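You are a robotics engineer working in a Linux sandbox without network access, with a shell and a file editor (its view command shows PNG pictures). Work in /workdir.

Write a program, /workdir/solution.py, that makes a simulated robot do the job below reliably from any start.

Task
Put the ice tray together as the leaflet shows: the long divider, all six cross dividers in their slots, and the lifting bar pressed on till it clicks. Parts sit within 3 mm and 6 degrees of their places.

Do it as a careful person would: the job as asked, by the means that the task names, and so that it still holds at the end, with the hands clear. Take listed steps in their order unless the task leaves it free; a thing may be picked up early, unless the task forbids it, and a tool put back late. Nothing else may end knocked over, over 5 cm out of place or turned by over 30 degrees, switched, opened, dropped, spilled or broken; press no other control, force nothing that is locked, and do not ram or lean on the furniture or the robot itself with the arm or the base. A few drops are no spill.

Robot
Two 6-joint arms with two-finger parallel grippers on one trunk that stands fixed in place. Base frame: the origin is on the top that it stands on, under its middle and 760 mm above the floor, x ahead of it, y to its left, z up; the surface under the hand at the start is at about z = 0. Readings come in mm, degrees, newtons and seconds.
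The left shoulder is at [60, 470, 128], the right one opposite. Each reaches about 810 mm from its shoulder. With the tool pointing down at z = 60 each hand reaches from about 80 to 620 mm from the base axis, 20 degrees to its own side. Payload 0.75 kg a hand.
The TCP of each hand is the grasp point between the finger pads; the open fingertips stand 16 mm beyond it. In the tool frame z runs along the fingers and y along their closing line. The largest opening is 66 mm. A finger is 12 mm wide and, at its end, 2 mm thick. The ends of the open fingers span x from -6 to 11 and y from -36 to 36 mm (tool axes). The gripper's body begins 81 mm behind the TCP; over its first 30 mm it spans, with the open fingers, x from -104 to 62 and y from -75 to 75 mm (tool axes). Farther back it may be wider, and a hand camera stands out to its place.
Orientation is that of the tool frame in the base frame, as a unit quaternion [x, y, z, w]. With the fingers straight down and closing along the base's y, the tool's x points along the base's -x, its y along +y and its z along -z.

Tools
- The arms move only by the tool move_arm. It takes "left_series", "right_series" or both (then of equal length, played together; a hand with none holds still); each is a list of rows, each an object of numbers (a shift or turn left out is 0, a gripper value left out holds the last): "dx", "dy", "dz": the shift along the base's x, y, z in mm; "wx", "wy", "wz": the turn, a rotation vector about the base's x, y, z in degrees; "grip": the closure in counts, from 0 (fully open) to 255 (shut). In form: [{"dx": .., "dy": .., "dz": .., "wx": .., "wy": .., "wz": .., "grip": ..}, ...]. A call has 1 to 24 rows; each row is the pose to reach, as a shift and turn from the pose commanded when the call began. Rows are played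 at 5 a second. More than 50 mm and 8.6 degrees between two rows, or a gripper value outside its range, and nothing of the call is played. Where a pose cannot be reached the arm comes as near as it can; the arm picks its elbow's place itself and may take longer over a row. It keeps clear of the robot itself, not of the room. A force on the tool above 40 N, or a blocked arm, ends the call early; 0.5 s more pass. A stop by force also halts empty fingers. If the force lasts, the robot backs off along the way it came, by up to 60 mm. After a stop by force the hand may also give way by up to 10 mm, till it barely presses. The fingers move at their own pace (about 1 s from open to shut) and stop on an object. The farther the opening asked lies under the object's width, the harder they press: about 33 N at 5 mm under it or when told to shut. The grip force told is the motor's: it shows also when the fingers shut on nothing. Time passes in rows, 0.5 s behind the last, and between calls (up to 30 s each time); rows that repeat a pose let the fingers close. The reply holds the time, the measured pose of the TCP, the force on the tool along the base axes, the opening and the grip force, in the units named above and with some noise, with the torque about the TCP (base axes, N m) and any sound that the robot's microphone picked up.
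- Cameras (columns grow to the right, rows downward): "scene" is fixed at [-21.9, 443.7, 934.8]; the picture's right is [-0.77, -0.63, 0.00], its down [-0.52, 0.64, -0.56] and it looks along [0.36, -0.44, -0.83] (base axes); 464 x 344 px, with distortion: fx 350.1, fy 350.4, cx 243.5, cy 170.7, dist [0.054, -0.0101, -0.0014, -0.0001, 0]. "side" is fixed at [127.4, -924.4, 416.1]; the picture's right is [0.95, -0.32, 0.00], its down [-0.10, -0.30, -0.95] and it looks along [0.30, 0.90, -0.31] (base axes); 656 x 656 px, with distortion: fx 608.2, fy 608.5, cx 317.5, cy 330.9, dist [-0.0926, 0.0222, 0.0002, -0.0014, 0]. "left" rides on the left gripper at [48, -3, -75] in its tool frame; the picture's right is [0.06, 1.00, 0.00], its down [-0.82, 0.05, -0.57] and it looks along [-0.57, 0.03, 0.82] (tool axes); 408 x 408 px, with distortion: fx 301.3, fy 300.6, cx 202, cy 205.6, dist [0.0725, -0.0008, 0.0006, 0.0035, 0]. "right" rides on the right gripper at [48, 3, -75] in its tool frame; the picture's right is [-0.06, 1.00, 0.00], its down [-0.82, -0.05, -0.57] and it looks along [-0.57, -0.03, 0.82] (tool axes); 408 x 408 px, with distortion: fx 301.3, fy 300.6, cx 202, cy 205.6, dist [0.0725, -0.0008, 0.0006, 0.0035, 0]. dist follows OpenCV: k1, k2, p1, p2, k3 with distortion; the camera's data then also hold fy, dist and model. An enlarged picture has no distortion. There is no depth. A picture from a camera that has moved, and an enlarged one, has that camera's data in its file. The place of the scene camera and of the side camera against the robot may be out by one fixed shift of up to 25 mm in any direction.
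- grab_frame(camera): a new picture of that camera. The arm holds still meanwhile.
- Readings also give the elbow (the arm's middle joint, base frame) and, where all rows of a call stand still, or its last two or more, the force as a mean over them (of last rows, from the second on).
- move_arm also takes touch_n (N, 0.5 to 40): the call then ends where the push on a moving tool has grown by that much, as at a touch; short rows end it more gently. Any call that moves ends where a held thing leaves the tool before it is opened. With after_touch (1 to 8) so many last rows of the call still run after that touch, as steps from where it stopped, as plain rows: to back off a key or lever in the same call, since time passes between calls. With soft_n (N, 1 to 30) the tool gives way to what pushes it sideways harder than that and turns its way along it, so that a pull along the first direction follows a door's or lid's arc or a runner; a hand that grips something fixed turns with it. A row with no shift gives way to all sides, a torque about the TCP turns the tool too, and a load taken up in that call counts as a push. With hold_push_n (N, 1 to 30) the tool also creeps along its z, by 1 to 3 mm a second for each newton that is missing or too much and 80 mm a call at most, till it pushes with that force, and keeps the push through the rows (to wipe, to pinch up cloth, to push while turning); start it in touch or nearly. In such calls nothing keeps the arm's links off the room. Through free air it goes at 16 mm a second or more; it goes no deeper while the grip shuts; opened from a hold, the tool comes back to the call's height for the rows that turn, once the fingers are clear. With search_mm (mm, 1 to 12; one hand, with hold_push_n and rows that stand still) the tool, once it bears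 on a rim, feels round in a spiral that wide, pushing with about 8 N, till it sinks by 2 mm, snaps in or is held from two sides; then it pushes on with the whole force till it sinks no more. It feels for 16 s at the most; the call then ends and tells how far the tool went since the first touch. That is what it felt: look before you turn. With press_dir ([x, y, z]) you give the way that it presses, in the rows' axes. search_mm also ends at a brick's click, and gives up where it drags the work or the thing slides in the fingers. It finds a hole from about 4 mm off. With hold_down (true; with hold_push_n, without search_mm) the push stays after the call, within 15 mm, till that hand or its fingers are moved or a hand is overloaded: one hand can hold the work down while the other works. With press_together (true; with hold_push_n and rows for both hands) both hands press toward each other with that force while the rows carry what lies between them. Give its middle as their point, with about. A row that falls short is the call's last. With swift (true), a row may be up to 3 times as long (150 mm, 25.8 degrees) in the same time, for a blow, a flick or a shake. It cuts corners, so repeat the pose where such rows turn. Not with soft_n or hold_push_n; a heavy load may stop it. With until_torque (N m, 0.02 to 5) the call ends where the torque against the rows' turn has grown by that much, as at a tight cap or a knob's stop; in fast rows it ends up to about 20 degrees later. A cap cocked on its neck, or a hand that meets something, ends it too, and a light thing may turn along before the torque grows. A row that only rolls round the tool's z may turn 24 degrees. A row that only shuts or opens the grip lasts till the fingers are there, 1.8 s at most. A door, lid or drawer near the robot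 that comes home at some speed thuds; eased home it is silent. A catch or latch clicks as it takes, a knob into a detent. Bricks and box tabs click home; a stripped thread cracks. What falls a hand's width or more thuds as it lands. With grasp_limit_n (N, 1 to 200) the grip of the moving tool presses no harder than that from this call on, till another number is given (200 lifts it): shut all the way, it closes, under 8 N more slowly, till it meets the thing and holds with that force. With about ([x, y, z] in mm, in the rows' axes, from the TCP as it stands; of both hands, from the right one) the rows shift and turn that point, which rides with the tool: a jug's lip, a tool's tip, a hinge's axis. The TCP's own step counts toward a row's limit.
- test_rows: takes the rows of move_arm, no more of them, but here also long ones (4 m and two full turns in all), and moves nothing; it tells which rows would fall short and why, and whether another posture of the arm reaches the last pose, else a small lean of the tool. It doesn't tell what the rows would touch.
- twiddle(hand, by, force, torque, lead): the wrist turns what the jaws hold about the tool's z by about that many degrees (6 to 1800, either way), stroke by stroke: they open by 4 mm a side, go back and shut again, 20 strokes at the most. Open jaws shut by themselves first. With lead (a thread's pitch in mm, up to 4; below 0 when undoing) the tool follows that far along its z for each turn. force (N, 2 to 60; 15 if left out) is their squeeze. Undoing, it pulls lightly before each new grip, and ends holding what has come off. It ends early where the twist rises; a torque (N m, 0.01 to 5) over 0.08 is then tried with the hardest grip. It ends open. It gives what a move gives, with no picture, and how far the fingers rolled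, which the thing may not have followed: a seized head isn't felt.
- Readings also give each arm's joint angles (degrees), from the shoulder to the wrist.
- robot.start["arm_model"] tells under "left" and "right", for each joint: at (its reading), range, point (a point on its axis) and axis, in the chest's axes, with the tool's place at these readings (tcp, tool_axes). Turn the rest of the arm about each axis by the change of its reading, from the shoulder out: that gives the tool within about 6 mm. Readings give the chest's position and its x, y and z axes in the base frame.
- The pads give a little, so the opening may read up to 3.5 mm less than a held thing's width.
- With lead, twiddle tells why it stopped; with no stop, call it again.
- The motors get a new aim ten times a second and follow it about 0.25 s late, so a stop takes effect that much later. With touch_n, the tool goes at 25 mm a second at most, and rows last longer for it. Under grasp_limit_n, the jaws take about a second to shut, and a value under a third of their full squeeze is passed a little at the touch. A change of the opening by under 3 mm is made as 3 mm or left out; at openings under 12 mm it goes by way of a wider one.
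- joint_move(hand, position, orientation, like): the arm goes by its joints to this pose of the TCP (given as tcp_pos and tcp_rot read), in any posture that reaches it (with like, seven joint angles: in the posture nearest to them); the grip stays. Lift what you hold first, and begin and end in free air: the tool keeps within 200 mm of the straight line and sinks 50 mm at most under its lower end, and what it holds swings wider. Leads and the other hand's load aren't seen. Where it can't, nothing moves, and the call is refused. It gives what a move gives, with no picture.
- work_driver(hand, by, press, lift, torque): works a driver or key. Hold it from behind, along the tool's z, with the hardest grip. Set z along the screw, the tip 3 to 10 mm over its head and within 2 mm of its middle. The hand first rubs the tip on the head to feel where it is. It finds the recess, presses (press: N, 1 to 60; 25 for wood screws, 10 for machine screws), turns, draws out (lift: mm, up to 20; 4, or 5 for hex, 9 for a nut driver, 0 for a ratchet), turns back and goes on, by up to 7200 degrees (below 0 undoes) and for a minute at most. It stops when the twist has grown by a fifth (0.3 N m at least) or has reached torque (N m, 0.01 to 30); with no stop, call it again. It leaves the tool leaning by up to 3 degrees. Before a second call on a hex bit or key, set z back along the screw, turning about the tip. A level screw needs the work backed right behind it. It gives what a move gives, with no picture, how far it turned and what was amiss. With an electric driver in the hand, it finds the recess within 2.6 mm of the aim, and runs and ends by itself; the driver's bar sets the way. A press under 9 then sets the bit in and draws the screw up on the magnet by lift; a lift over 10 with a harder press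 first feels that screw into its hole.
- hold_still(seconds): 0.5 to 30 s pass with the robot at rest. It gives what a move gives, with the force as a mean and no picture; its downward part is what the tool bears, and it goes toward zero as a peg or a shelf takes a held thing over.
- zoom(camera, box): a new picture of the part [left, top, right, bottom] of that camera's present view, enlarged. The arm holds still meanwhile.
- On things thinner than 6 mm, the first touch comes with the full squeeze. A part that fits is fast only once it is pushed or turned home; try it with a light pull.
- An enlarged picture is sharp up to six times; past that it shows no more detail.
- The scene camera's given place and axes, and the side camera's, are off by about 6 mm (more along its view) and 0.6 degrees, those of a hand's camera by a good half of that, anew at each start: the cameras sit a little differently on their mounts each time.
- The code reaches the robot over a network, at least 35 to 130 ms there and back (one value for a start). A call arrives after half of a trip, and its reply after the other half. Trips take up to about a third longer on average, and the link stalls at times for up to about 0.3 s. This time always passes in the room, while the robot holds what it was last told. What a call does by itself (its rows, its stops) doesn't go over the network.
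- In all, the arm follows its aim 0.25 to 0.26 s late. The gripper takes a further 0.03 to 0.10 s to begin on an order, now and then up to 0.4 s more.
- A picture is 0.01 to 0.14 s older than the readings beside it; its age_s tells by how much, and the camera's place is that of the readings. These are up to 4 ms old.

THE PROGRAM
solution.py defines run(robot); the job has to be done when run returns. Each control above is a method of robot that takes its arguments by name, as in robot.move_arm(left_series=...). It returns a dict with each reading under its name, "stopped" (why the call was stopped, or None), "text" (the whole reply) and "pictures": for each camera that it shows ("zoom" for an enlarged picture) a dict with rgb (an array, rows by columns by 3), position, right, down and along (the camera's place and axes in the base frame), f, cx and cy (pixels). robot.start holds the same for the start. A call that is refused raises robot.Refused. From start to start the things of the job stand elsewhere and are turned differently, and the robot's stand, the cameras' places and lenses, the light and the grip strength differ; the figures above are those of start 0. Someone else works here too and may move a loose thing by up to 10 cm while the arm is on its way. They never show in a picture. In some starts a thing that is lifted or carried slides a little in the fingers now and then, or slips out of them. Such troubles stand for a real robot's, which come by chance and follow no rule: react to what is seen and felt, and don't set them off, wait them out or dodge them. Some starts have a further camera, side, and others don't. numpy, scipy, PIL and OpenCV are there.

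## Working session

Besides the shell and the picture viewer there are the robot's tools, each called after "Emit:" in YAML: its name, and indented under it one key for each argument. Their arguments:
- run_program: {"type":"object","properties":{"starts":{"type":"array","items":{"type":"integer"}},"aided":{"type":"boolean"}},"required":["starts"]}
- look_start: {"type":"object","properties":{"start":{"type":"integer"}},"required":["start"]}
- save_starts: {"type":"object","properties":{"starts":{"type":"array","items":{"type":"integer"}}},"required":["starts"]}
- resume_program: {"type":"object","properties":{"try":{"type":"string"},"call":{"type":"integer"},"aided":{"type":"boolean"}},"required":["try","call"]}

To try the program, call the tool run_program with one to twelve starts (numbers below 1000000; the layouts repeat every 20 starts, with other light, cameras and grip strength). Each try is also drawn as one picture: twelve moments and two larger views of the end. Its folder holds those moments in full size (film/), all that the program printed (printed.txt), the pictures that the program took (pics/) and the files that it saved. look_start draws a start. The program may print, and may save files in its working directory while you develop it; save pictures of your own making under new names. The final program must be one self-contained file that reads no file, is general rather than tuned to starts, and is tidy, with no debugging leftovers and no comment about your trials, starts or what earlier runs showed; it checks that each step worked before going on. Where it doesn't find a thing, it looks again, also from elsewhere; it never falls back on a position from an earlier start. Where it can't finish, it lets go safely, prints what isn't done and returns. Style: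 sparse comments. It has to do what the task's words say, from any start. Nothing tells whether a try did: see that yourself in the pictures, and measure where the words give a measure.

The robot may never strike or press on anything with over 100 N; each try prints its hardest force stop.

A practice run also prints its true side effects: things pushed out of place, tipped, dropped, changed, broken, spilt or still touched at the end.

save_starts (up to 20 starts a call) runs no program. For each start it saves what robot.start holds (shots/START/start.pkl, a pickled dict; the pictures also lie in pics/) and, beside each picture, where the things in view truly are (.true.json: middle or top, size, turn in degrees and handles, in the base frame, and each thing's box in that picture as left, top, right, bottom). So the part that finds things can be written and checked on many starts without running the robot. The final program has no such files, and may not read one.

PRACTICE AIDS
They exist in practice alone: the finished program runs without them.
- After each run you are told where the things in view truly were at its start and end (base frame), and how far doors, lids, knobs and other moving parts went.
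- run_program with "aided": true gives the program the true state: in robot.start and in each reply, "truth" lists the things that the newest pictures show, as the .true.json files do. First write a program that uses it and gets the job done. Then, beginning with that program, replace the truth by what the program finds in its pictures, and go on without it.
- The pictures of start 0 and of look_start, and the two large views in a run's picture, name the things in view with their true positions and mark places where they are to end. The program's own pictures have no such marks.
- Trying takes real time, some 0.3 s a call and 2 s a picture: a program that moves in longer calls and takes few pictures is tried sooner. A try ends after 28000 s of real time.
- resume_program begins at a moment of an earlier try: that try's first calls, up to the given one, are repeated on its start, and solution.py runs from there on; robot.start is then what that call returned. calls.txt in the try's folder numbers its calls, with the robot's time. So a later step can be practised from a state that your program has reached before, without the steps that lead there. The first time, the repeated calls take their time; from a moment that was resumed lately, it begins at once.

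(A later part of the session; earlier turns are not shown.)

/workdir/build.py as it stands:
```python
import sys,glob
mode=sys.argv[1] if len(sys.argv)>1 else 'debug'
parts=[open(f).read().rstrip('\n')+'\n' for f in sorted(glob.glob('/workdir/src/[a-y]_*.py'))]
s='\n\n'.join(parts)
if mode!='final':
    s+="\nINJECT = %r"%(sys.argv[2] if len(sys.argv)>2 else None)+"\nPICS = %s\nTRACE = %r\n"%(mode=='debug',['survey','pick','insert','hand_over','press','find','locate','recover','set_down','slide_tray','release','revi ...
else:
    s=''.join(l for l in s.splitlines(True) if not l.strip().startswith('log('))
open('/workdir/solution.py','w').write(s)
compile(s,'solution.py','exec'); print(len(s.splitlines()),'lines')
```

```bash
cd /workdir && sed -n 290,540p src/g_job.py
```

```text
        for part.place in (part.place, part.place @ TURNED):
            q = arm.tool.reach(self.aim(part, 40))
            options += [] if q is None else [(abs(q[5] - arm.tool.q[5]) + abs(q[5]), part.place)]
        if not options:
            raise Trouble(f"the place of the {part.name} is out of reach")
        part.place = min(options, key=lambda o: o[0])[1]
        self.watch_from(arm.partner)
        arm.go(self.aim(part, entry + 55))
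        arm.feel()
        arm.settle(self.aim(part, entry + 22))
        self.watch(part)
        self.check_way_up(part)
        for _ in range(3):
            if not self.well_held(part):
                raise Trouble(f"the {part.name} sits badly in the hand")
            arm.settle(self.aim(part, entry + 6), 0.8)
            error = self.watch(part)
            if norm(error[:2]) < 1.2 and norm(error[3:]) < 1:
                break
        for top, low in ((entry + 1, entry - 8), (9, 0)) if part is self.bar else ((entry + 1, entry - 14),):
            arm.wiggle(self.aim(part, top), self.aim(part, low), 1.5, (top - low) // 4 + 1)
            error = self.watch(part)
            if error[2] > low + 6.5 or norm(error[3:]) > 3:
                raise Trouble(f"the {part.name} caught on its way in")

    def push_home(self, part):
        arm = self.holder(part)
        if (part.world()[:3, 0] @ (self.tray.world() @ part.place)[:3, 0]) < 0:
            part.place = part.place @ TURNED
        for depth in (2, 6):
            arm.go(self.aim(part, -depth), 40, free=False)
            self.watch(part)
            if self.in_place(part):
                return
        raise Trouble(f"the {part.name} did not go home")

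    def clicked(self):
        return any("snap" in arm.heard for arm in self.arms)

    def press(self, arm):
        """Leans on the bar, harder step by step, till it clicks."""
        rest, start = arm.command, arm.tool.T[2, 3]
        for depth in range(10, 70, 5):
            if self.clicked() or arm.force[2] > 34 or start - arm.tool.T[2, 3] > 12:
                break
            arm.play([arm.tool.solve(raised(arm.tool.forward(rest), -depth), rest)] * 2)
            log("press", depth, arm.force, round(start - arm.tool.T[2, 3], 1), arm.heard)
        arm.play(np.linspace(arm.command, rest, 4)[1:])

    def press_on_top(self):
        """Presses the bar with both fingertips on its handle, where a grip would slide."""
        options = []
        for arm, yaw in itertools.product(self.arms, (90, -90)):
            G = self.bar.place @ flat(0, 0, yaw) @ pose((PAD, 0, self.bar.size[2] + TIP), DOWN)
            q = arm.tool.reach(raised(self.tray.world() @ G, 50))
            options += [] if q is None else [(abs(q[5]), arm, G)]
        if not options:
            raise Trouble("the lifting bar is out of reach")
        _, arm, G = min(options, key=lambda o: o[0])
        self.watch_from(arm.partner)
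        arm.open(36)
        arm.go(raised(self.tray.world() @ G, 50))
        arm.feel()
        for height in (25, 10):
            self.approach_tray(arm, raised(G, height))
        arm.settle(raised(self.tray.world() @ G, 7), 0.8)
        arm.go(raised(self.tray.world() @ G, -1), 40, free=False)
        self.press(arm)
        arm.go(raised(arm.tool.T, 80), 80, free=False)
        if not self.clicked():
            raise Trouble("the lifting bar did not click")

    def release(self, part):
        arm = self.holder(part)
        arm.open(part.grasp.opening)
        part.parent, part.T = self.tray, part.place
        arm.go(raised(arm.tool.T, 30), 60, free=False)
        arm.go(raised(arm.tool.T, 60))
        if self.amiss([part], arm.partner.look(self.tray_outline()), arm.look()):
            raise Trouble(f"the {part.name} is not in its place")

    def amiss(self, parts, *views):
        """Those of the parts in the tray that the pictures do not show in their places."""
        unseen = list(parts)
        for part in parts:
            self.belief.reset(part, [0.5, 0.5, 2, 1, 1, 0.3])
        for view in views:
            self.see(view, self.tray)
            for part in parts:
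                if self.belief.measure(view, part) and part in unseen:
                    unseen.remove(part)
        log("seated", *[(part not in unseen, self.error(part)) for part in parts])
        return [part for part in parts if part in unseen or not self.in_place(part)]

    def set_down(self, part):
        """Puts the part in the hand on a free spot of the table; one that is upside down is laid over."""
        arm, options = self.holder(part), []
        posture = pose(R=rot(X * 28 * part.grasp.upside_down) @ DOWN @ part.grasp.T[:3, :3].T)
        line = np.outer(np.linspace(-0.5, 0.5, 21), X * part.size[0]) + 5 * Z
        for x, y, yaw in itertools.product(range(160, 421, 20), range(-400, 301, 20), range(0, 360, 90)):
            points = apply(flat(x, y, yaw), line)
            room = min(clearance(points, self.obstacles(part)), 450 - points[:, 0].max(), points[:, 0].min() - 110)
            if room > 22:
                options.append((norm(points[10] - part.middle()) - 15 * min(room, part.size[2] + 15), flat(x, y, yaw)))
        for _, spot in sorted(options, key=lambda o: o[0]):
            tool = spot @ posture @ inv(part.T)
            tool = raised(tool, 1 - apply(tool @ inv(arm.tool.T), part.outline())[:, 2].min())
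            if (all(arm.has_room(raised(tool, z)) for z in (0, 90))
                    and self.leeway(part, hull(tool, part.grasp.opening + 6)) > -3):
                arm.go(raised(tool, 90))
                arm.go(tool, 60, free=False)
                return self.leave_part(part)
        raise Trouble(f"there is no room to put the {part.name} down")

    def withdraw(self):
        """After trouble: empty hands open, and both hands draw back."""
        for arm in sorted(self.arms, key=lambda a: bool(self.held(a))):
            part, arm.offering = self.held(arm), False
            if part and arm.gap < max(1.0, part.grasp.width - 4):
                self.lose(part)
                part = None
            if not part and arm.gap < 65:
                arm.open(arm.gap + 16)
            if part and arm.tool.T[2, 3] < 85:
                self.draw_out(part)
            near = arm.distance(arm.tool.q, arm.partner.tool.q) < 0
            if arm.tool.T[2, 3] < 125 or (near and not part):
                arm.retreat(raised(arm.tool.T, 140 - arm.tool.T[2, 3]) if part else back(arm.tool.T, 90))
            arm.resume()
        for arm in sorted(self.arms, key=lambda a: -a.inward * a.tool.T[1, 3]):
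            if not self.held(arm):
                self.watch_from(arm)

    def recover(self, regrip):
        """Takes stock again of the tray and of the next part."""
        part = self.open_steps[0]
        arm = self.holder(part)
        self.check_tray(arm.partner if arm else self.left)
        if arm and (regrip or not self.tray_in_reach() or not (part.grasp.by_edges or self.well_held(part))):
            self.set_down(part)
        self.bring_tray()
        if not self.holder(part):
            part.lost, stand = True, self.rack if part in self.crosses else self.board
            try:
                self.find(stand, stand.middle())
            except Trouble as trouble:
                print(f"Going on: {trouble}.")

    def fit(self):
        """One go at putting the next part into its place, from wherever it is now."""
        part = self.open_steps[0]
        if part.lost:
            self.locate(part)
            if self.in_place(part) and (part is not self.bar or self.clicked()):
                part.attach(self.tray)
                return
        part = self.put_off(part)
        in_slot = not self.holder(part) and self.in_place(part, 8)
        if not self.holder(part):
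            self.pick(part)
            if not in_slot:
                self.lift(part)
        if part.grasp.upside_down:
            raise Trouble(f"the {part.name} is upside down")
        if part.grasp.by_edges:
            self.hand_over(part)
        if not in_slot:
            for arm in self.arms:
                arm.heard = ""
            self.insert(part)
        self.push_home(part)
        if part is self.bar:
            self.press(self.holder(part))
        self.release(part)
        if part is self.bar and not self.clicked():
            self.press_on_top()

    def persist(self, step, recover=None, tries=4):
        knocks = 0
        for attempt in range(tries):
            try:
                if attempt:
                    self.withdraw()
                if attempt and recover:
                    recover(attempt % 3 == 0)
                return step()
            except self.troubles as trouble:
                log("TROUBLE", trouble)
                knocks += isinstance(trouble, Knock)
                if attempt == tries - 1 or knocks == 3:
                    raise
                print(f"Trying again: {trouble}.")

    def install(self, leave=0):
        while len(self.open_steps) > leave:
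            self.persist(self.fit, self.recover, 10)
            del self.open_steps[0]

    def plan(self):
        """Gives each part its place; the cross dividers go in from one end."""
        self.long.place, self.bar.place = flat(0, 0, 0, FLOOR), flat(0, 0, 0, 32)
        crosses = sorted(self.crosses, key=lambda c: norm(c.middle() - self.tray.middle()))
        near = np.sign(self.tray.T[0, 0]) * np.sign(wrap(heading(self.tray.T[:3, 0]), 180)) * np.sign(self.rack.T[1, 3])
        for cross, x in zip(crosses, near * SLOTS):
            cross.place = flat(x, 0, 90, FLOOR)
        self.open_steps = [self.long] + crosses + [self.bar]

    def review(self):
        """Looks the fitted parts over from both sides; any that is out of place is to be done again."""
        for arm in self.arms:
            self.check_tray(arm)
        fitted = self.load(self.tray)[1:]
        for part in self.amiss(fitted, *[arm.look(self.tray_outline()) for arm in self.arms])[::-1]:
            part.lost = True
            self.open_steps.insert(0, part)

    def prepare(self):
        self.survey()
        self.check_tray(self.left)
        self.bring_tray()
        self.plan()

    def assemble(self):
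        self.persist(self.prepare)
        self.install(leave=1)
        self.bar.lost = True
        for _ in range(2):
            self.persist(self.review)
            self.install()

    def let_go(self):
        self.withdraw()
        for part in filter(self.holder, self.parts):
            self.set_down(part)
        for arm in self.arms:
            self.watch_from(arm)


def run(robot):
    job = Job(robot)
    for aim, step in (("assemble the tray", job.assemble),
                      ("put the tray back", lambda: job.persist(job.return_tray)),
                      ("clear the hands", lambda: job.persist(job.let_go))):
        try:
            step()
        except job.troubles as trouble:
            print(f"Could not {aim}: {trouble}.")
    if job.open_steps:
        print("Not done: " + ", ".join(part.name for part in job.open_steps) + ".")
    else:
        print("The ice tray is assembled.")
```

```bash
cd /workdir && python3 build.py nopics && cat src/f_scene.py
```

```text
2059 lines
# ---------------------------------------------------------------- the things

TURNED = flat(0, 0, 180)
PAD = 3.2  # the middle of the finger pads lies this far along the tool's x
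TIP = 16.0
WORK_AREA = np.array([(90, 470), (-480, 400)])  # in x and y


def corners(T, low, high):
    return apply(T, np.stack(np.meshgrid(*zip(low, high)), -1).reshape(-1, 3))


def back(T, distance):
    return T @ pose(-Z * distance)


def hull(tool, *gaps):
    """Points on the gripper's body and on its fingers at these openings."""
    points = [corners(tool, (-104, -75, -111), (62, 75, -81))]
    for z, gap in itertools.product((TIP - 3, 8, 0, -10, -25, -40), gaps):
        wide, thick = 5 + 0.225 * (TIP - z), 1.8 + 0.325 * (TIP - z)
        across = np.outer([1, -1], [gap / 2, gap / 2 + thick]).ravel()
        points.append(apply(tool, list(itertools.product(PAD + np.linspace(-wide, wide, 5), across, [z]))))
    return np.vstack(points)


class Thing(Node):
    """Something on the table, with its size and the patch of colour that it shows from above."""

    def __init__(self, name, shape, size, colour, patch):
        super().__init__(shape=shape, name=name)
        self.size, self.colour, self.patch, self.lost = np.array(size, float), colour, patch, False

    def outline(self):
        return corners(self.world(), self.size * [-0.5, -0.5, 0], self.size * [0.5, 0.5, 1])

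    def middle(self, T=None):
        return apply(self.world() if T is None else T, Z * self.size[2] / 2)

    def covers(self, point):
        return np.all(np.abs(apply(inv(self.world()), point))[:2] < self.size[:2] / 2)


class Part(Thing):
    """A piece to be fitted.

    It is carried by its faces, at x = hold with the fingertips at z = tip; lying flat, it is taken
    by its edges at one of the pairs (x, height) in edges. It meets the tray entry above its place.
    """

    def __init__(self, name, shape, size, colour, patch, hold, tip, edges, entry):
        super().__init__(name, shape, size, colour, patch)
        self.hold, self.tip, self.edges, self.entry = hold, tip, edges, entry
        self.flip = pose(Z * edges[0][1], rot(X * 180))
        self.place, self.home, self.grasp, self.tried = np.eye(4), None, None, []

    def face_grasps(self, side=1, cost=0):
        G = pose((PAD - side * self.hold, 0, self.tip + TIP), DOWN)
        return [Grasp(turn @ G, self.size[1], self.size[2] - self.tip, cost) for turn in (np.eye(4), TURNED)]

    def inverted(self, grasp):
        return Grasp(self.flip @ grasp.T, grasp.width, grasp.depth, 10)

    def edge_grasps(self):
        half, grasps = self.size[1] / 2, []
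        for rank, (x, height) in enumerate(self.edges):
            for a, b, c in itertools.product((1, -1), repeat=3):
                R = np.array([np.cross(b * Z, c * Y), b * Z, c * Y]).T
                tip = np.array([a * x, c * min(half, 3), height / 2])
                G = pose(tip - R @ (PAD, 0, TIP), R)
                grasps += [Grasp(G, height, half + min(half, 3), rank + cost, play) for cost, play in ((5, 13), (8, 7))]
        return grasps

    def grasps(self):
        upright = self.face_grasps()
        return upright + self.face_grasps(-1, 3) + self.edge_grasps() + list(map(self.inverted, upright))


class Grasp:
    """The tool's pose in a part's frame, the width between the fingers and how deep they reach."""

    def __init__(self, T, width, depth, cost, play=13):
        self.T, self.width, self.depth, self.cost, self.opening = T, width, depth, cost, width + play
        self.upside_down, self.by_edges, closing = T[2, 2] > 0.5, abs(T[2, 1]) > 0.5, np.abs(T[:3, 1])
        self.free = np.r_[1 - closing, closing]  # the ways in which the part can slide between the pads


class Scene:
    """What stands on the table, and the ways of looking at it."""

    def __init__(self, robot):
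        self.belief = Belief()
        self.arms = self.left, self.right = [Arm(robot, side, self.belief) for side in ("left", "right")]
        self.left.partner, self.right.partner = self.right, self.left
        self.tray = Thing("tray", tray_shape(), (246, 102, 36), PALE, (243, 99, 34))
        self.rack = Thing("rack", rack_shape(), (240, 120, 22), WOOD, (240, 120, 10))
        self.board = Thing("board", board_shape(), (260, 120, 22), WOOD, (260, 120, 10))
        self.fixtures = [self.board, self.rack, self.tray]
        self.long = Part("long divider", long_shape(), (239, 3, 42), PALE, (239, 34, 10), 0, 17,
                         [(34, 34), (68, 34), (99, 34), (115, 42)], 32)
        self.crosses = [Part(f"cross divider {k + 1}", cross_shape(), (95, 3, 47.7), BLUE, (95, 44, 15),
                             19.2, 25.7, [(33, 47.7)], 34) for k in range(6)]
        self.bar = Part("lifting bar", bar_shape(), (216, 12, 36), RED, (86, 20, 20), 0, 19,
                        [(34, 36), (58, 10), (78, 10), (100, 10)], 20)
        self.parts = [self.long] + self.crosses + [self.bar]
        self.long.parent, self.long.T = self.board, flat(0, 30, 0, 10)
        for cross, x in zip(self.crosses, RACK_SLOTS):
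            cross.parent, cross.T = self.rack, flat(x, 0, 90, 10)
        for part in self.parts[:-1]:
            part.home = part.parent, part.T
        self.bar.depth_error = 5.0

    def held(self, arm):
        return next((part for part in self.parts if part.parent is arm.tool), None)

    def load(self, thing):
        """A thing and the parts that stand in it."""
        return [thing] + [part for part in self.parts if part.parent is thing]

    def marks(self, thing):
        """What a thing is known by; parts in the rack or the board may lean, and are left out."""
        return self.load(thing) if thing is self.tray else [thing]

    def obstacles(self, part):
        return [b for b in self.belief.scene if b is not part and isinstance(b, Thing)]

    def leeway(self, part, points):
        """How far these points keep from the table and from all things but this part."""
        return min(clearance(points, self.obstacles(part)), points[:, 2].min())

    def show(self, things, present=True):
        self.belief.scene = [b for b in self.belief.scene if b not in things] + things * present

    def lose(self, part):
        """Marks a part as to be looked for, near where it was last."""
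        part.attach(None)
        part.lost = True
        self.show([part], False)

    def see(self, view, thing):
        """Updates the tray, the rack or the board from a picture."""
        before = thing.outline()
        self.belief.doubt(thing, [0.5, 0.5, 0, 0, 0, 0.2])
        seen = self.belief.measure(view, thing, self.marks(thing), np.array([10, 10, 0, 0, 0, 4]))
        # after a long shift, its row of slots may have been matched one off
        thing.lost |= norm(thing.outline() - before, axis=1).max() > 15
        return seen and not thing.lost

    def see_nearest(self, view, point):
        """Steadies the camera's pose by the nearest known thing; gives that thing if it was seen."""
        thing = min((t for t in self.fixtures if t in self.belief.scene), key=lambda t: norm(t.middle() - point))
        return thing if self.see(view, thing) else None

    def snapshot(self, arm, part, point):
        """A picture of where a part may lie, tied to a thing in it so that it stays good when the hand moves on."""
        view = arm.look()
        anchor = self.see_nearest(view, np.r_[point[:2], 0])
        view.camera = Node(view.camera.world())
        view.camera.attach(anchor)
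        for finger in arm.fingers:
            view.blank(apply(finger.world(), finger.shape.points))
        if part is self.long:
            for k, (length, rim) in enumerate([(123, 49.6), (51, 121.8)] * 2):
                wall = corners(flat(0, 0, 90 * k), (-length, rim - 5, 0), (length, rim + 3, 38))
                view.blank(apply(self.tray.world(), wall))
        if part in self.crosses:  # the edges of the fitted parts would pass for its own
            for thing in self.load(self.tray):
                view.blank_edges(Sight(view, thing, self.obstacles(part), 2000))
        return view

    def free_arm(self, point):
        arm = self.left if point[1] > 0 else self.right
        return arm.partner if self.held(arm) else arm

    def overviews(self, first):
        """Brings a free hand over the point first, from two sides, and then over the whole work area."""
        spots = sorted(([290, y] for y in (-300, -150, 0, 150, 300)), key=lambda p: norm(p - first[:2]))
        for point, azimuth in [(first, 0), (first, 40)] + [(spot, 0) for spot in spots]:
            arm = self.free_arm(point)
            for turn, slope in itertools.product((0, 35, 70), (20, 38)):
                place = arm.viewpoint((point[0], point[1], 0), 420, azimuth + turn * arm.inward, slope, 20)
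                if arm.has_room(place):
                    arm.go(place)
                    arm.open(66)
                    yield arm, point
                    break

    def area(self, point, reach=190):
        return np.clip(np.add.outer(point[:2], [-reach, reach]), WORK_AREA[:, :1], WORK_AREA[:, 1:]).ravel()

    def find(self, thing, first):
        """Looks for the tray, the rack or the board."""
        belief, last, known = self.belief, thing.T, thing in self.belief.scene
        bodies, found = self.marks(thing) if known else self.load(thing), [(0.0, last)]
        for arm, point in self.overviews(first):
            view, hands = arm.look(), self.left.bodies + self.right.bodies
            for guess in view.rectangles(view.colours[thing.colour], thing.patch, self.area(point), hands):
                turns = sorted((guess, guess @ TURNED), key=lambda T: -T[:3, 0] @ last[:3, 0])
                for thing.T in turns if thing is self.board and not known else turns[:1]:
                    belief.reset(thing, [7, 7, 0.3, 0.05, 0.05, 3])
                    found.append(belief.match([view], thing, bodies, tries=2) + (thing.T,))
                quality, *best = max(found, key=lambda f: f[0])
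                if quality > 0.72:
                    thing.T, thing.lost = best[2], False
                    belief.accept(*best[:2])
                    return self.show(self.load(thing))
            thing.T = last
        quality, T, *_ = max(found, key=lambda f: f[0])
        if quality < 0.55:
            raise Trouble(f"the {thing.name} is not to be seen")
        thing.T, thing.lost = flat(T[0, 3], T[1, 3], heading(T[:3, 0])), False
        self.show(self.load(thing))

    def patches(self, view, part, point):
        """Where a part may lie, going by its colour; in a tray of the same colour, going by edges."""
        masks = [b for b in self.belief.scene if getattr(b, "colour", part.colour) == part.colour]
        masks += [self.bar] * (part is self.long and self.bar in self.belief.scene)
        searches = [(view.colours[part.colour], part.patch, self.area(point), masks)]
        if part is self.long and norm(self.tray.middle()[:2] - point[:2]) < 150:
            edges = np.float32(view.distances(part.colour).min(0) < 5)
            searches.insert(0, (edges, (*part.patch[:2], 25), self.area(self.tray.middle(), 60), []))
        return [raised(T, search[1][2]) for search in searches for T in view.rectangles(*search, 2)]

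    def guesses(self, part):
        """Gives poses to try for a loose part, with their spread and the quality that will do."""
        first, patches = part.middle(), []
        slots = [holder.world() @ T for holder, T in [(self.tray, part.place)] + [part.home] * bool(part.home)]
        guesses = [([raised(T, z) for z in (0, 12, 26)], [4, 0.7, 4, 3, 5, 1], 0.6)
                   for T in slots if norm(T[:2, 3] - first[:2]) < 70]
        for arm, point in self.overviews(first):
            view = self.snapshot(arm, part, point)
            for patch in self.patches(view, part, point):
                if all(norm(patch[:2, 3] - p[:2, 3]) > 15 or abs(patch[:2, 0] @ p[:2, 1]) > 0.17 for p in patches):
                    patches.append(patch)
                    poses = [patch @ pose(R=rot(X * roll)) @ pose(-Z * 0.55 * part.size[2])
                             for roll in (0, 70, -70, 110, -110)]
                    guesses.append((poses, [6, 7, 7, 10, 8, 3], 0.65 if part is self.bar else 0.75))
            while guesses:
                yield arm, view, *guesses.pop(0)

    def locate(self, part):
        """Looks for a loose part: in its holder, in its slot, or lying anywhere."""
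        if part.home and not part.grasp:
            part.parent, part.T = part.home
        self.lose(part)
        found = [(0.0, part.T)]
        for arm, view, poses, sigma, enough in self.guesses(part):
            quality, T = self.inspect(arm, part, poses, sigma, view)
            confirmed = any(min(q, quality) > 0.52 and norm(part.middle(T) - part.middle(U)) < 8 for q, U in found)
            found.append((quality, T))
            if quality >= enough or (confirmed and part is self.bar):
                break
        quality, T = max(found, key=lambda f: f[0])
        if quality < 0.45:
            raise Trouble(f"the {part.name} is not to be seen")
        part.T, part.lost = T, False
        self.belief.reset(part, [2, 2, 2, 3, 1.5, 1])
        self.show([part])

    def inspect(self, arm, part, poses, sigma, overview):
        """Tries these poses of the part on two close pictures; gives the best quality and pose."""
        centre, places, views = part.middle(poses[0]), {}, [overview]
        arm = self.free_arm(centre) if abs(centre[1]) > 100 else arm
        for turn in range(0, 360, 15):
            place = arm.viewpoint(centre, 290, heading(poses[0][:3, 0]) + turn, 36, 24)
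            q, inside = arm.tool.reach(place), np.all(back(place, 40)[:2, 3] < WORK_AREA[:, 1])
            if inside and arm.has_room(place) and abs(q[5]) < 135 and q[2] < 140:
                places[turn] = place
        askew = 50 if part is self.long else 25
        pair = max(itertools.combinations(places, 2), default=places,
                   key=lambda p: min(abs(wrap(p[0] - p[1])), 110) - sum(abs(abs(wrap(a, 180)) - askew) for a in p) / 2.5)
        for turn in pair:
            arm.go(places[turn])
            views.append(self.snapshot(arm, part, centre))
        for view in views:
            view.camera.attach(None)
        return self.best_pose(part, poses, sigma, views)

    def rate(self, part, T, sigma, views):
        """Fits the part to the pictures from this pose; gives how likely the result is, and the result."""
        last, part.T, scene, qualities = part.T, T, self.obstacles(part) + [part], []
        self.belief.reset(part, sigma)
        T = self.belief.match(views, part, [part], tries=2, scene=scene)[1]
        for view in views:  # each picture's place is a little off
            part.T = T
            qualities.append(Fit([view], part, [part], scene, np.diag([2.5] * 3 + [0.25] * 3)).refine((2, 1.5, 1, 0.7)))
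        part.T = last
        rivals = [c for c in self.crosses if c is not part and part in self.crosses]
        twin = any(norm(c.middle() - part.middle(T)) < 8 for c in rivals)
        sunk = -self.leeway(part, apply(T, part.shape.points[::5]))
        return sum(qualities) / 3 - 0.45 * ramp(sunk, 2.5, 5) - twin, T

    def best_pose(self, part, poses, sigma, views):
        found = [self.rate(part, T, sigma, views) for T in poses]
        # a part looks much the same upside down, or shifted along its length
        for change in (part.flip, pose(X * part.size[0] / 7), pose(-X * part.size[0] / 7), part.flip):
            quality, T = max(found, key=lambda f: f[0])
            if 0.3 < quality < 0.93:
                found.append(self.rate(part, T @ change, [5, 2, 3, 5, 2, 2], views))
        log("inspect", [round(float(f[0]), 2) for f in found], *[(T[:3, 3], T[:3, 2] * 10) for _, T in [max(found, key=lambda f: f[0])]])
        return max(found, key=lambda f: f[0])

    def tray_outline(self):
        return corners(self.tray.world(), (-130, -55, 0), (130, 55, 60))

    def watch_from(self, arm):
        """Sets a hand where its camera sees the tray askew, clear of the other hand."""
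        T, sign = self.tray.world(), arm.inward
        azimuths = sorted(sign * np.arange(45, 101, 5),
                          key=lambda a: abs(a - 70 * sign) / 200 - abs(np.sin(2 * RAD * (a - heading(T[:3, 0])))))
        places = [arm.viewpoint(apply(T, (0, 0, 35)), 390, azimuth, 53, 21) for azimuth in azimuths]
        places = [place for place in places if arm.tool.reach(place) is not None]
        if not places:
            raise Trouble("there is no place to watch the tray from")
        if norm(untwist(inv(arm.tool.T) @ places[0])) > 35:
            arm.go(places[0])
        if arm.gap < 60 and not self.held(arm):
            arm.open(66)

    def check_tray(self, arm):
        """Makes sure where the tray stands."""
        self.watch_from(arm)
        if not self.see(arm.look(self.tray_outline()), self.tray):
            self.watch_from(arm.partner)
            self.find(self.tray, self.tray.middle())
            self.watch_from(arm)
            self.see(arm.look(self.tray_outline()), self.tray)

    def survey(self):
        for arm in self.arms:
            arm.resume()
            self.belief.measure(arm.look(), arm.jaws, arm.fingers)
        self.find(self.board, np.array([280, -310]))
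        self.find(self.rack, np.array([280, 270]))
        self.find(self.tray, np.array([300, 0]))
        self.bar.T = self.board.world()
        self.locate(self.bar)
```

Emit:
run_program:
  starts: [137,141,142,143,149,156,158,159]

```text
start 137: the program ran to its end; ended at 730 s after 477 calls; force stops 0; side effects: none; picture: runs/044_start137/film.png
truly, at the start (base frame, mm): ice tray middle [341.0, -11.0, 18.0], turned 87.0 degrees; long divider middle [329.0, -310.0, 31.0], turned -88.0 degrees; cross divider middle [308.0, 355.0, 34.0], turned 0.0 degrees; cross divider middle [308.0, 317.0, 34.0], turned 0.0 degrees; cross divider middle [308.0, 279.0, 34.0], turned 0.0 degrees; cross divider middle [308.0, 241.0, 34.0], turned 0.0 degrees; cross divider middle [308.0, 203.0, 34.0], turned 0.0 degrees; cross divider middle [308.0, 165.0, 34.0], turned 0.0 degrees; lifting bar middle [269.0, -312.0, 34.0], turned -88.0 degrees; divider rack middle [308.0, 260.0, 11.0], turned -90.0 degrees; coffee mill crank middle [650.0, -14.0, 237.0], turned to 0.0 degrees (shut 0.0, open 360.0); drying board middle [299.0, -311.0, 11.0], turned -88.0 degrees; ice tray leaflet middle [624.0, -281.0, 133.0], turned -98.0 degrees; nutcracker lever middle [667.0, 412.0, 200.0], turned to 100.0 degrees (shut 0.0, open 100.0); nutcracker middle [527.0, 412.0, 29.0], turned -90.0 degrees; crisper box middle [475.0, 556.0, 86.0], turned -90.0 degrees
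truly, at the end (base frame, mm): ice tray middle [337.0, -19.0, 18.0], turned 86.0 degrees; long divider middle [337.0, -19.0, 25.0], turned -94.0 degrees; cross divider middle [344.0, 66.0, 28.0], turned 176.0 degrees; cross divider middle [341.0, 32.0, 28.0], turned 176.0 degrees; cross divider middle [339.0, -2.0, 28.0], turned 176.0 degrees; cross divider middle [336.0, -36.0, 28.0], turned -5.0 degrees; cross divider middle [334.0, -70.0, 28.0], turned -5.0 degrees; cross divider middle [331.0, -103.0, 28.0], turned -5.0 degrees; lifting bar middle [337.0, -19.0, 50.0], turned -94.0 degrees; divider rack middle [308.0, 255.0, 11.0], turned -90.0 degrees; drying board middle [301.0, -311.0, 11.0], turned -88.0 degrees
truly, parts that move: coffee mill crank turns from 0 (shut) to 360 (open) degrees: 0 at the start, 0 to 0 on the way, 0 at the end; nutcracker lever turns from 0 (shut) to 100 (open) degrees: 100 at the start, 100 to 100 on the way, 100 at the end
The ice tray is assembled.

start 141: the program ran to its end; ended at 703 s after 462 calls; force stops 0; side effects: none; picture: runs/044_start141/film.png
truly, at the start (base frame, mm): ice tray middle [270.0, -19.0, 18.0], turned -97.0 degrees; long divider middle [338.0, -310.0, 31.0], turned -90.0 degrees; cross divider middle [308.0, 355.0, 34.0], turned 0.0 degrees; cross divider middle [308.0, 317.0, 34.0], turned 0.0 degrees; cross divider middle [308.0, 279.0, 34.0], turned 0.0 degrees; cross divider middle [308.0, 241.0, 34.0], turned 0.0 degrees; cross divider middle [308.0, 203.0, 34.0], turned 0.0 degrees; cross divider middle [308.0, 165.0, 34.0], turned 0.0 degrees; lifting bar middle [232.0, -356.0, 11.0], turned 90.0 degrees; divider rack middle [308.0, 260.0, 11.0],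 turned -90.0 degrees; coffee mill crank middle [650.0, -14.0, 237.0], turned to 0.0 degrees (shut 0.0, open 360.0); drying board middle [308.0, -310.0, 11.0], turned -90.0 degrees; ice tray leaflet middle [632.0, -336.0, 133.0], turned -96.0 degrees; nutcracker lever middle [667.0, 412.0, 200.0], turned to 100.0 degrees (shut 0.0, open 100.0); nutcracker middle [527.0, 412.0, 29.0], turned -90.0 degrees
truly, at the end (base frame, mm): ice tray middle [270.0, -20.0, 18.0], turned -97.0 degrees; long divider middle [270.0, -20.0, 25.0], turned -97.0 degrees; cross divider middle [281.0, 64.0, 28.0], turned 173.0 degrees; cross divider middle [276.0, 31.0, 28.0], turned 173.0 degrees; cross divider middle [272.0, -3.0, 28.0], turned -7.0 degrees; cross divider middle [268.0, -37.0, 28.0], turned -7.0 degrees; cross divider middle [264.0, -71.0, 28.0], turned -7.0 degrees; cross divider middle [260.0, -105.0, 28.0], turned -7.0 degrees; lifting bar middle [269.0, -20.0, 50.0], turned -97.0 degrees; divider rack middle [309.0, 256.0, 11.0], turned -89.0 degrees; drying board middle [309.0, -310.0, 11.0], turned -90.0 degrees
truly, parts that move: coffee mill crank turns from 0 (shut) to 360 (open) degrees: 0 at the start, 0 to 0 on the way, 0 at the end; nutcracker lever turns from 0 (shut) to 100 (open) degrees: 100 at the start, 100 to 100 on the way, 100 at the end
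The ice tray is assembled.

start 142: the program ran to its end; ended at 740 s after 457 calls; force stops 0; side effects: none; picture: runs/044_start142/film.png
truly, at the start (base frame, mm): ice tray middle [309.0, -7.0, 18.0], turned -106.0 degrees; long divider middle [338.0, -310.0, 31.0], turned -90.0 degrees; cross divider middle [308.0, 355.0, 34.0], turned 0.0 degrees; cross divider middle [308.0, 317.0, 34.0], turned 0.0 degrees; cross divider middle [308.0, 279.0, 34.0], turned 0.0 degrees; cross divider middle [308.0, 241.0, 34.0], turned 0.0 degrees; cross divider middle [308.0, 203.0, 34.0], turned 0.0 degrees; cross divider middle [308.0, 165.0, 34.0], turned 0.0 degrees; lifting bar middle [226.0, -276.0, 12.0], turned -110.0 degrees; divider rack middle [308.0, 260.0, 11.0], turned -90.0 degrees; coffee mill crank middle [650.0, -14.0, 237.0], turned to 0.0 degrees (shut 0.0, open 360.0); drying board middle [308.0, -310.0, 11.0], turned -90.0 degrees; nutcracker lever middle [667.0, 412.0, 200.0], turned to 100.0 degrees (shut 0.0, open 100.0); crisper box middle [475.0, 556.0, 86.0], turned -90.0 degrees; nutcracker middle [527.0, 412.0, 29.0], turned -90.0 degrees; ice tray leaflet middle [644.0, -319.0, 133.0], turned -84.0 degrees
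truly, at the end (base frame, mm): ice tray middle [298.0, -16.0, 18.0], turned -106.0 degrees; long divider middle [297.0, -17.0, 25.0], turned -106.0 degrees; cross divider middle [321.0, 65.0, 28.0], turned 164.0 degrees; cross divider middle [312.0, 33.0, 28.0], turned 164.0 degrees; cross divider middle [302.0, 0.0, 28.0], turned -16.0 degrees; cross divider middle [293.0, -33.0, 28.0], turned -16.0 degrees; cross divider middle [284.0, -66.0, 28.0], turned -16.0 degrees; cross divider middle [275.0, -98.0, 28.0], turned -16.0 degrees; lifting bar middle [298.0, -17.0, 50.0], turned -106.0 degrees; divider rack middle [308.0, 258.0, 11.0], turned -90.0 degrees; drying board middle [308.0, -310.0, 11.0], turned -90.0 degrees
truly, parts that move: coffee mill crank turns from 0 (shut) to 360 (open) degrees: 0 at the start, 0 to 0 on the way, 0 at the end; nutcracker lever turns from 0 (shut) to 100 (open) degrees: 100 at the start, 100 to 100 on the way, 100 at the end
The ice tray is assembled.

start 143: the program ran to its end; ended at 713 s after 473 calls; force stops 0; side effects: none; picture: runs/044_start143/film.png
truly, at the start (base frame, mm): ice tray middle [341.0, -41.0, 18.0], turned 3.0 degrees; long divider middle [333.0, -313.0, 31.0], turned -88.0 degrees; cross divider middle [306.0, 335.0, 34.0], turned 2.0 degrees; cross divider middle [307.0, 297.0, 34.0], turned 2.0 degrees; cross divider middle [309.0, 259.0, 34.0], turned 2.0 degrees; cross divider middle [310.0, 222.0, 34.0], turned 2.0 degrees; cross divider middle [311.0, 184.0, 34.0], turned 2.0 degrees; cross divider middle [312.0, 146.0, 34.0], turned 2.0 degrees; lifting bar middle [231.0, -361.0, 12.0], turned 92.0 degrees; divider rack middle [309.0, 240.0, 11.0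], turned -88.0 degrees; coffee mill crank middle [650.0, -14.0, 237.0], turned to 0.0 degrees (shut 0.0, open 360.0); drying board middle [303.0, -314.0, 11.0], turned -88.0 degrees; nutcracker lever middle [667.0, 412.0, 200.0], turned to 100.0 degrees (shut 0.0, open 100.0); crisper box middle [475.0, 556.0, 86.0], turned -90.0 degrees; nutcracker middle [527.0, 412.0, 29.0], turned -90.0 degrees; ice tray leaflet middle [646.0, -271.0, 133.0], turned -85.0 degrees
truly, at the end (base frame, mm): ice tray middle [338.0, -37.0, 18.0], turned 4.0 degrees; long divider middle [339.0, -37.0, 25.0], turned -176.0 degrees; cross divider middle [423.0, -31.0, 28.0], turned 94.0 degrees; cross divider middle [389.0, -34.0, 28.0], turned 94.0 degrees; cross divider middle [356.0, -36.0, 28.0], turned -86.0 degrees; cross divider middle [321.0, -38.0, 28.0], turned -86.0 degrees; cross divider middle [287.0, -41.0, 28.0], turned -86.0 degrees; cross divider middle [254.0, -43.0, 28.0], turned -86.0 degrees; lifting bar middle [339.0, -37.0, 50.0], turned -176.0 degrees; drying board middle [303.0, -314.0, 11.0], turned -88.0 degrees; divider rack middle [309.0, 243.0, 11.0], turned -88.0 degrees
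truly, parts that move: coffee mill crank turns from 0 (shut) to 360 (open) degrees: 0 at the start, 0 to 0 on the way, 0 at the end; nutcracker lever turns from 0 (shut) to 100 (open) degrees: 100 at the start, 100 to 100 on the way, 100 at the end
Trying again: the part slipped out of the right hand.
The ice tray is assembled.

start 149: the program ran to its end; ended at 723 s after 488 calls; force stops 0; side effects: none; picture: runs/044_start149/film.png
truly, at the start (base frame, mm): ice tray middle [258.0, -20.0, 18.0], turned -90.0 degrees; long divider middle [276.0, -311.0, 31.0], turned -86.0 degrees; cross divider middle [258.0, 345.0, 34.0], turned 1.0 degrees; cross divider middle [259.0, 307.0, 34.0], turned 1.0 degrees; cross divider middle [259.0, 269.0, 34.0], turned 1.0 degrees; cross divider middle [260.0, 231.0, 34.0], turned 1.0 degrees; cross divider middle [260.0, 193.0, 34.0], turned 1.0 degrees; cross divider middle [261.0, 155.0, 34.0], turned 1.0 degrees; lifting bar middle [316.0, -328.0, 13.0], turned 94.0 degrees; coffee mill crank middle [600.0, -14.0, 237.0], turned to 0.0 degrees (shut 0.0, open 360.0); divider rack middle [259.0, 250.0, 11.0], turned -89.0 degrees; drying board middle [246.0, -313.0, 11.0], turned -86.0 degrees; ice tray leaflet middle [599.0, -308.0, 133.0], turned -86.0 degrees; nutcracker lever middle [617.0, 412.0, 200.0], turned to 100.0 degrees (shut 0.0, open 100.0); nutcracker middle [477.0, 412.0, 29.0], turned -90.0 degrees
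truly, at the end (base frame, mm): ice tray middle [251.0, -16.0, 18.0], turned -89.0 degrees; long divider middle [251.0, -16.0, 25.0], turned -89.0 degrees; cross divider middle [250.0, 69.0, 28.0], turned -179.0 degrees; cross divider middle [251.0, 35.0, 28.0], turned -179.0 degrees; cross divider middle [251.0, 1.0, 28.0], turned -179.0 degrees; cross divider middle [251.0, -33.0, 28.0], turned 1.0 degrees; cross divider middle [252.0, -67.0, 28.0], turned 1.0 degrees; cross divider middle [253.0, -101.0, 28.0], turned 1.0 degrees; lifting bar middle [251.0, -16.0, 50.0], turned -89.0 degrees; divider rack middle [259.0, 243.0, 11.0], turned -89.0 degrees; drying board middle [247.0, -313.0, 11.0], turned -86.0 degrees
truly, parts that move: coffee mill crank turns from 0 (shut) to 360 (open) degrees: 0 at the start, 0 to 0 on the way, 0 at the end; nutcracker lever turns from 0 (shut) to 100 (open) degrees: 100 at the start, 100 to 100 on the way, 100 at the end
The ice tray is assembled.

start 156: the program ran to its end; ended at 682 s after 449 calls; force stops 0; side effects: none; picture: runs/044_start156/film.png
truly, at the start (base frame, mm): ice tray middle [337.0, -15.0, 18.0], turned 173.0 degrees; long divider middle [329.0, -288.0, 31.0], turned -94.0 degrees; cross divider middle [309.0, 352.0, 34.0], turned 2.0 degrees; cross divider middle [311.0, 314.0, 34.0], turned 2.0 degrees; cross divider middle [312.0, 276.0, 34.0], turned 2.0 degrees; cross divider middle [314.0, 238.0, 34.0], turned 2.0 degrees; cross divider middle [315.0, 200.0, 34.0], turned 2.0 degrees; cross divider middle [317.0, 162.0, 34.0], turned 2.0 degrees; lifting bar middle [300.0, -300.0, 16.0], turned -94.0 degrees; coffee mill crank middle [650.0, -14.0, 237.0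], turned to 0.0 degrees (shut 0.0, open 360.0); divider rack middle [313.0, 257.0, 11.0], turned -88.0 degrees; drying board middle [299.0, -286.0, 11.0], turned -94.0 degrees; ice tray leaflet middle [623.0, -322.0, 133.0], turned -87.0 degrees; nutcracker lever middle [667.0, 412.0, 200.0], turned to 100.0 degrees (shut 0.0, open 100.0)
truly, at the end (base frame, mm): ice tray middle [342.0, -20.0, 18.0], turned 173.0 degrees; long divider middle [343.0, -20.0, 25.0], turned -7.0 degrees; cross divider middle [427.0, -30.0, 28.0], turned 83.0 degrees; cross divider middle [393.0, -26.0, 28.0], turned 83.0 degrees; cross divider middle [360.0, -22.0, 28.0], turned -97.0 degrees; cross divider middle [326.0, -18.0, 28.0], turned -97.0 degrees; cross divider middle [292.0, -14.0, 28.0], turned -97.0 degrees; cross divider middle [258.0, -10.0, 28.0], turned -97.0 degrees; lifting bar middle [343.0, -20.0, 50.0], turned 173.0 degrees; divider rack middle [313.0, 255.0, 11.0], turned -88.0 degrees; drying board middle [299.0, -286.0, 11.0], turned -94.0 degrees
truly, parts that move: coffee mill crank turns from 0 (shut) to 360 (open) degrees: 0 at the start, 0 to 0 on the way, 0 at the end; nutcracker lever turns from 0 (shut) to 100 (open) degrees: 100 at the start, 100 to 100 on the way, 100 at the end
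The ice tray is assembled.

start 158: the program ran to its end; ended at 733 s after 475 calls; force stops 0; side effects: none; picture: runs/044_start158/film.png
truly, at the start (base frame, mm): ice tray middle [316.0, 0.0, 18.0], turned -90.0 degrees; long divider middle [331.0, -293.0, 31.0], turned -90.0 degrees; cross divider middle [308.0, 355.0, 34.0], turned 0.0 degrees; cross divider middle [308.0, 317.0, 34.0], turned 0.0 degrees; cross divider middle [308.0, 279.0, 34.0], turned 0.0 degrees; cross divider middle [308.0, 241.0, 34.0], turned 0.0 degrees; cross divider middle [308.0, 203.0, 34.0], turned 0.0 degrees; cross divider middle [308.0, 165.0, 34.0], turned 0.0 degrees; lifting bar middle [224.0, -285.0, 12.0], turned -95.0 degrees; divider rack middle [308.0, 260.0, 11.0], turned -90.0 degrees; drying board middle [301.0, -293.0, 11.0], turned -90.0 degrees; coffee mill crank middle [650.0, -14.0, 237.0], turned to 0.0 degrees (shut 0.0, open 360.0)
truly, at the end (base frame, mm): ice tray middle [306.0, -1.0, 18.0], turned -90.0 degrees; long divider middle [305.0, -1.0, 25.0], turned -90.0 degrees; cross divider middle [305.0, 84.0, 28.0], turned 180.0 degrees; cross divider middle [305.0, 50.0, 28.0], turned -180.0 degrees; cross divider middle [305.0, 16.0, 28.0], turned 0.0 degrees; cross divider middle [305.0, -18.0, 28.0], turned 0.0 degrees; cross divider middle [305.0, -52.0, 28.0], turned 0.0 degrees; cross divider middle [306.0, -86.0, 28.0], turned 0.0 degrees; lifting bar middle [305.0, -1.0, 50.0], turned -90.0 degrees; divider rack middle [308.0, 262.0, 11.0], turned -90.0 degrees; drying board middle [301.0, -293.0, 11.0], turned -90.0 degrees
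truly, parts that move: coffee mill crank turns from 0 (shut) to 360 (open) degrees: 0 at the start, 0 to 0 on the way, 0 at the end; nutcracker lever turns from 0 (shut) to 100 (open) degrees: 100 at the start, 100 to 100 on the way, 100 at the end
The ice tray is assembled.

start 159: the program ran to its end; ended at 747 s after 465 calls; force stops 0; side effects: none; picture: runs/044_start159/film.png
truly, at the start (base frame, mm): ice tray middle [291.0, -47.0, 18.0], turned 17.0 degrees; long divider middle [288.0, -310.0, 31.0], turned -90.0 degrees; cross divider middle [236.0, 325.0, 34.0], turned 7.0 degrees; cross divider middle [241.0, 287.0, 34.0], turned 7.0 degrees; cross divider middle [245.0, 249.0, 34.0], turned 7.0 degrees; cross divider middle [250.0, 212.0, 34.0], turned 7.0 degrees; cross divider middle [254.0, 174.0, 34.0], turned 7.0 degrees; cross divider middle [259.0, 136.0, 34.0], turned 7.0 degrees; lifting bar middle [188.0, -371.0, 12.0], turned -90.0 degrees; divider rack middle [247.0, 230.0, 11.0], turned -83.0 degrees; coffee mill crank middle [600.0, -14.0, 237.0], turned to 0.0 degrees (shut 0.0, open 360.0); drying board middle [258.0, -310.0, 11.0], turned -90.0 degrees; nutcracker lever middle [617.0, 412.0, 200.0], turned to 100.0 degrees (shut 0.0, open 100.0); ice tray leaflet middle [583.0, -310.0, 133.0], turned -82.0 degrees; nutcracker middle [477.0, 412.0, 29.0], turned -90.0 degrees
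truly, at the end (base frame, mm): ice tray middle [288.0, -37.0, 18.0], turned 16.0 degrees; long divider middle [288.0, -37.0, 25.0], turned 16.0 degrees; cross divider middle [369.0, -13.0, 28.0], turned 106.0 degrees; cross divider middle [337.0, -23.0, 28.0], turned 106.0 degrees; cross divider middle [304.0, -32.0, 28.0], turned 106.0 degrees; cross divider middle [271.0, -42.0, 28.0], turned -74.0 degrees; cross divider middle [239.0, -51.0, 28.0], turned -74.0 degrees; cross divider middle [206.0, -61.0, 28.0], turned -74.0 degrees; lifting bar middle [288.0, -37.0, 50.0], turned -164.0 degrees; drying board middle [257.0, -310.0, 11.0], turned -90.0 degrees; divider rack middle [247.0, 234.0, 11.0], turned -83.0 degrees; ice tray leaflet middle [583.0, -310.0, 133.0], turned -82.0 degrees
truly, parts that move: coffee mill crank turns from 0 (shut) to 360 (open) degrees: 0 at the start, 0 to 0 on the way, 0 at the end; nutcracker lever turns from 0 (shut) to 100 (open) degrees: 100 at the start, 100 to 100 on the way, 100 at the end
Trying again: the board is not where it was.
The ice tray is assembled.
```

```bash
cd /workdir && for d in runs/044_start*; do echo "== $d"; grep -h -E "stand aside|TROUBLE|distance" $d/log.txt | head -20; done
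```

```text
== runs/044_start137
[ 24  51.5] distance right 222 38
[ 29  57.5] distance right 39 8
[ 32  64.7] distance right 29 29
[ 33  66.7] distance right 35 35
[ 34  67.6] distance right 35 35
[ 35  68.6] distance right 35 35
[ 36  69.6] distance right 35 35
[ 39  70.5] distance right 35 35
[ 42  73.4] distance right 39 39
[ 51  86.5] distance left 0 -7
[ 51  86.5] distance right 0 0
[ 51  86.5] stand aside right
[455 692.8] distance right 353 31
[456 696.0] distance right 32 32
[459 698.0] distance right 39 39
[472 718.3] distance left 38 21
[475 725.8] distance right 38 38
== runs/044_start141
== runs/044_start142
== runs/044_start143
[ 24  48.5] distance right 223 14
[ 29  55.1] distance right 13 13
[343 494.0] TROUBLE the part slipped out of the right hand
[396 583.0] distance right 24 24
== runs/044_start149
[108 165.9] distance left 256 35
[111 173.4] distance left 34 34
[143 210.0] distance left 47 36
[147 214.2] distance left 36 36
[412 591.8] distance right 14 14
[483 711.3] distance left 37 17
== runs/044_start156
== runs/044_start158
[ 24  48.7] distance left 222 30
[ 27  52.1] distance left 30 30
== runs/044_start159
[ 46  75.9] TROUBLE the board is not where it was
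```

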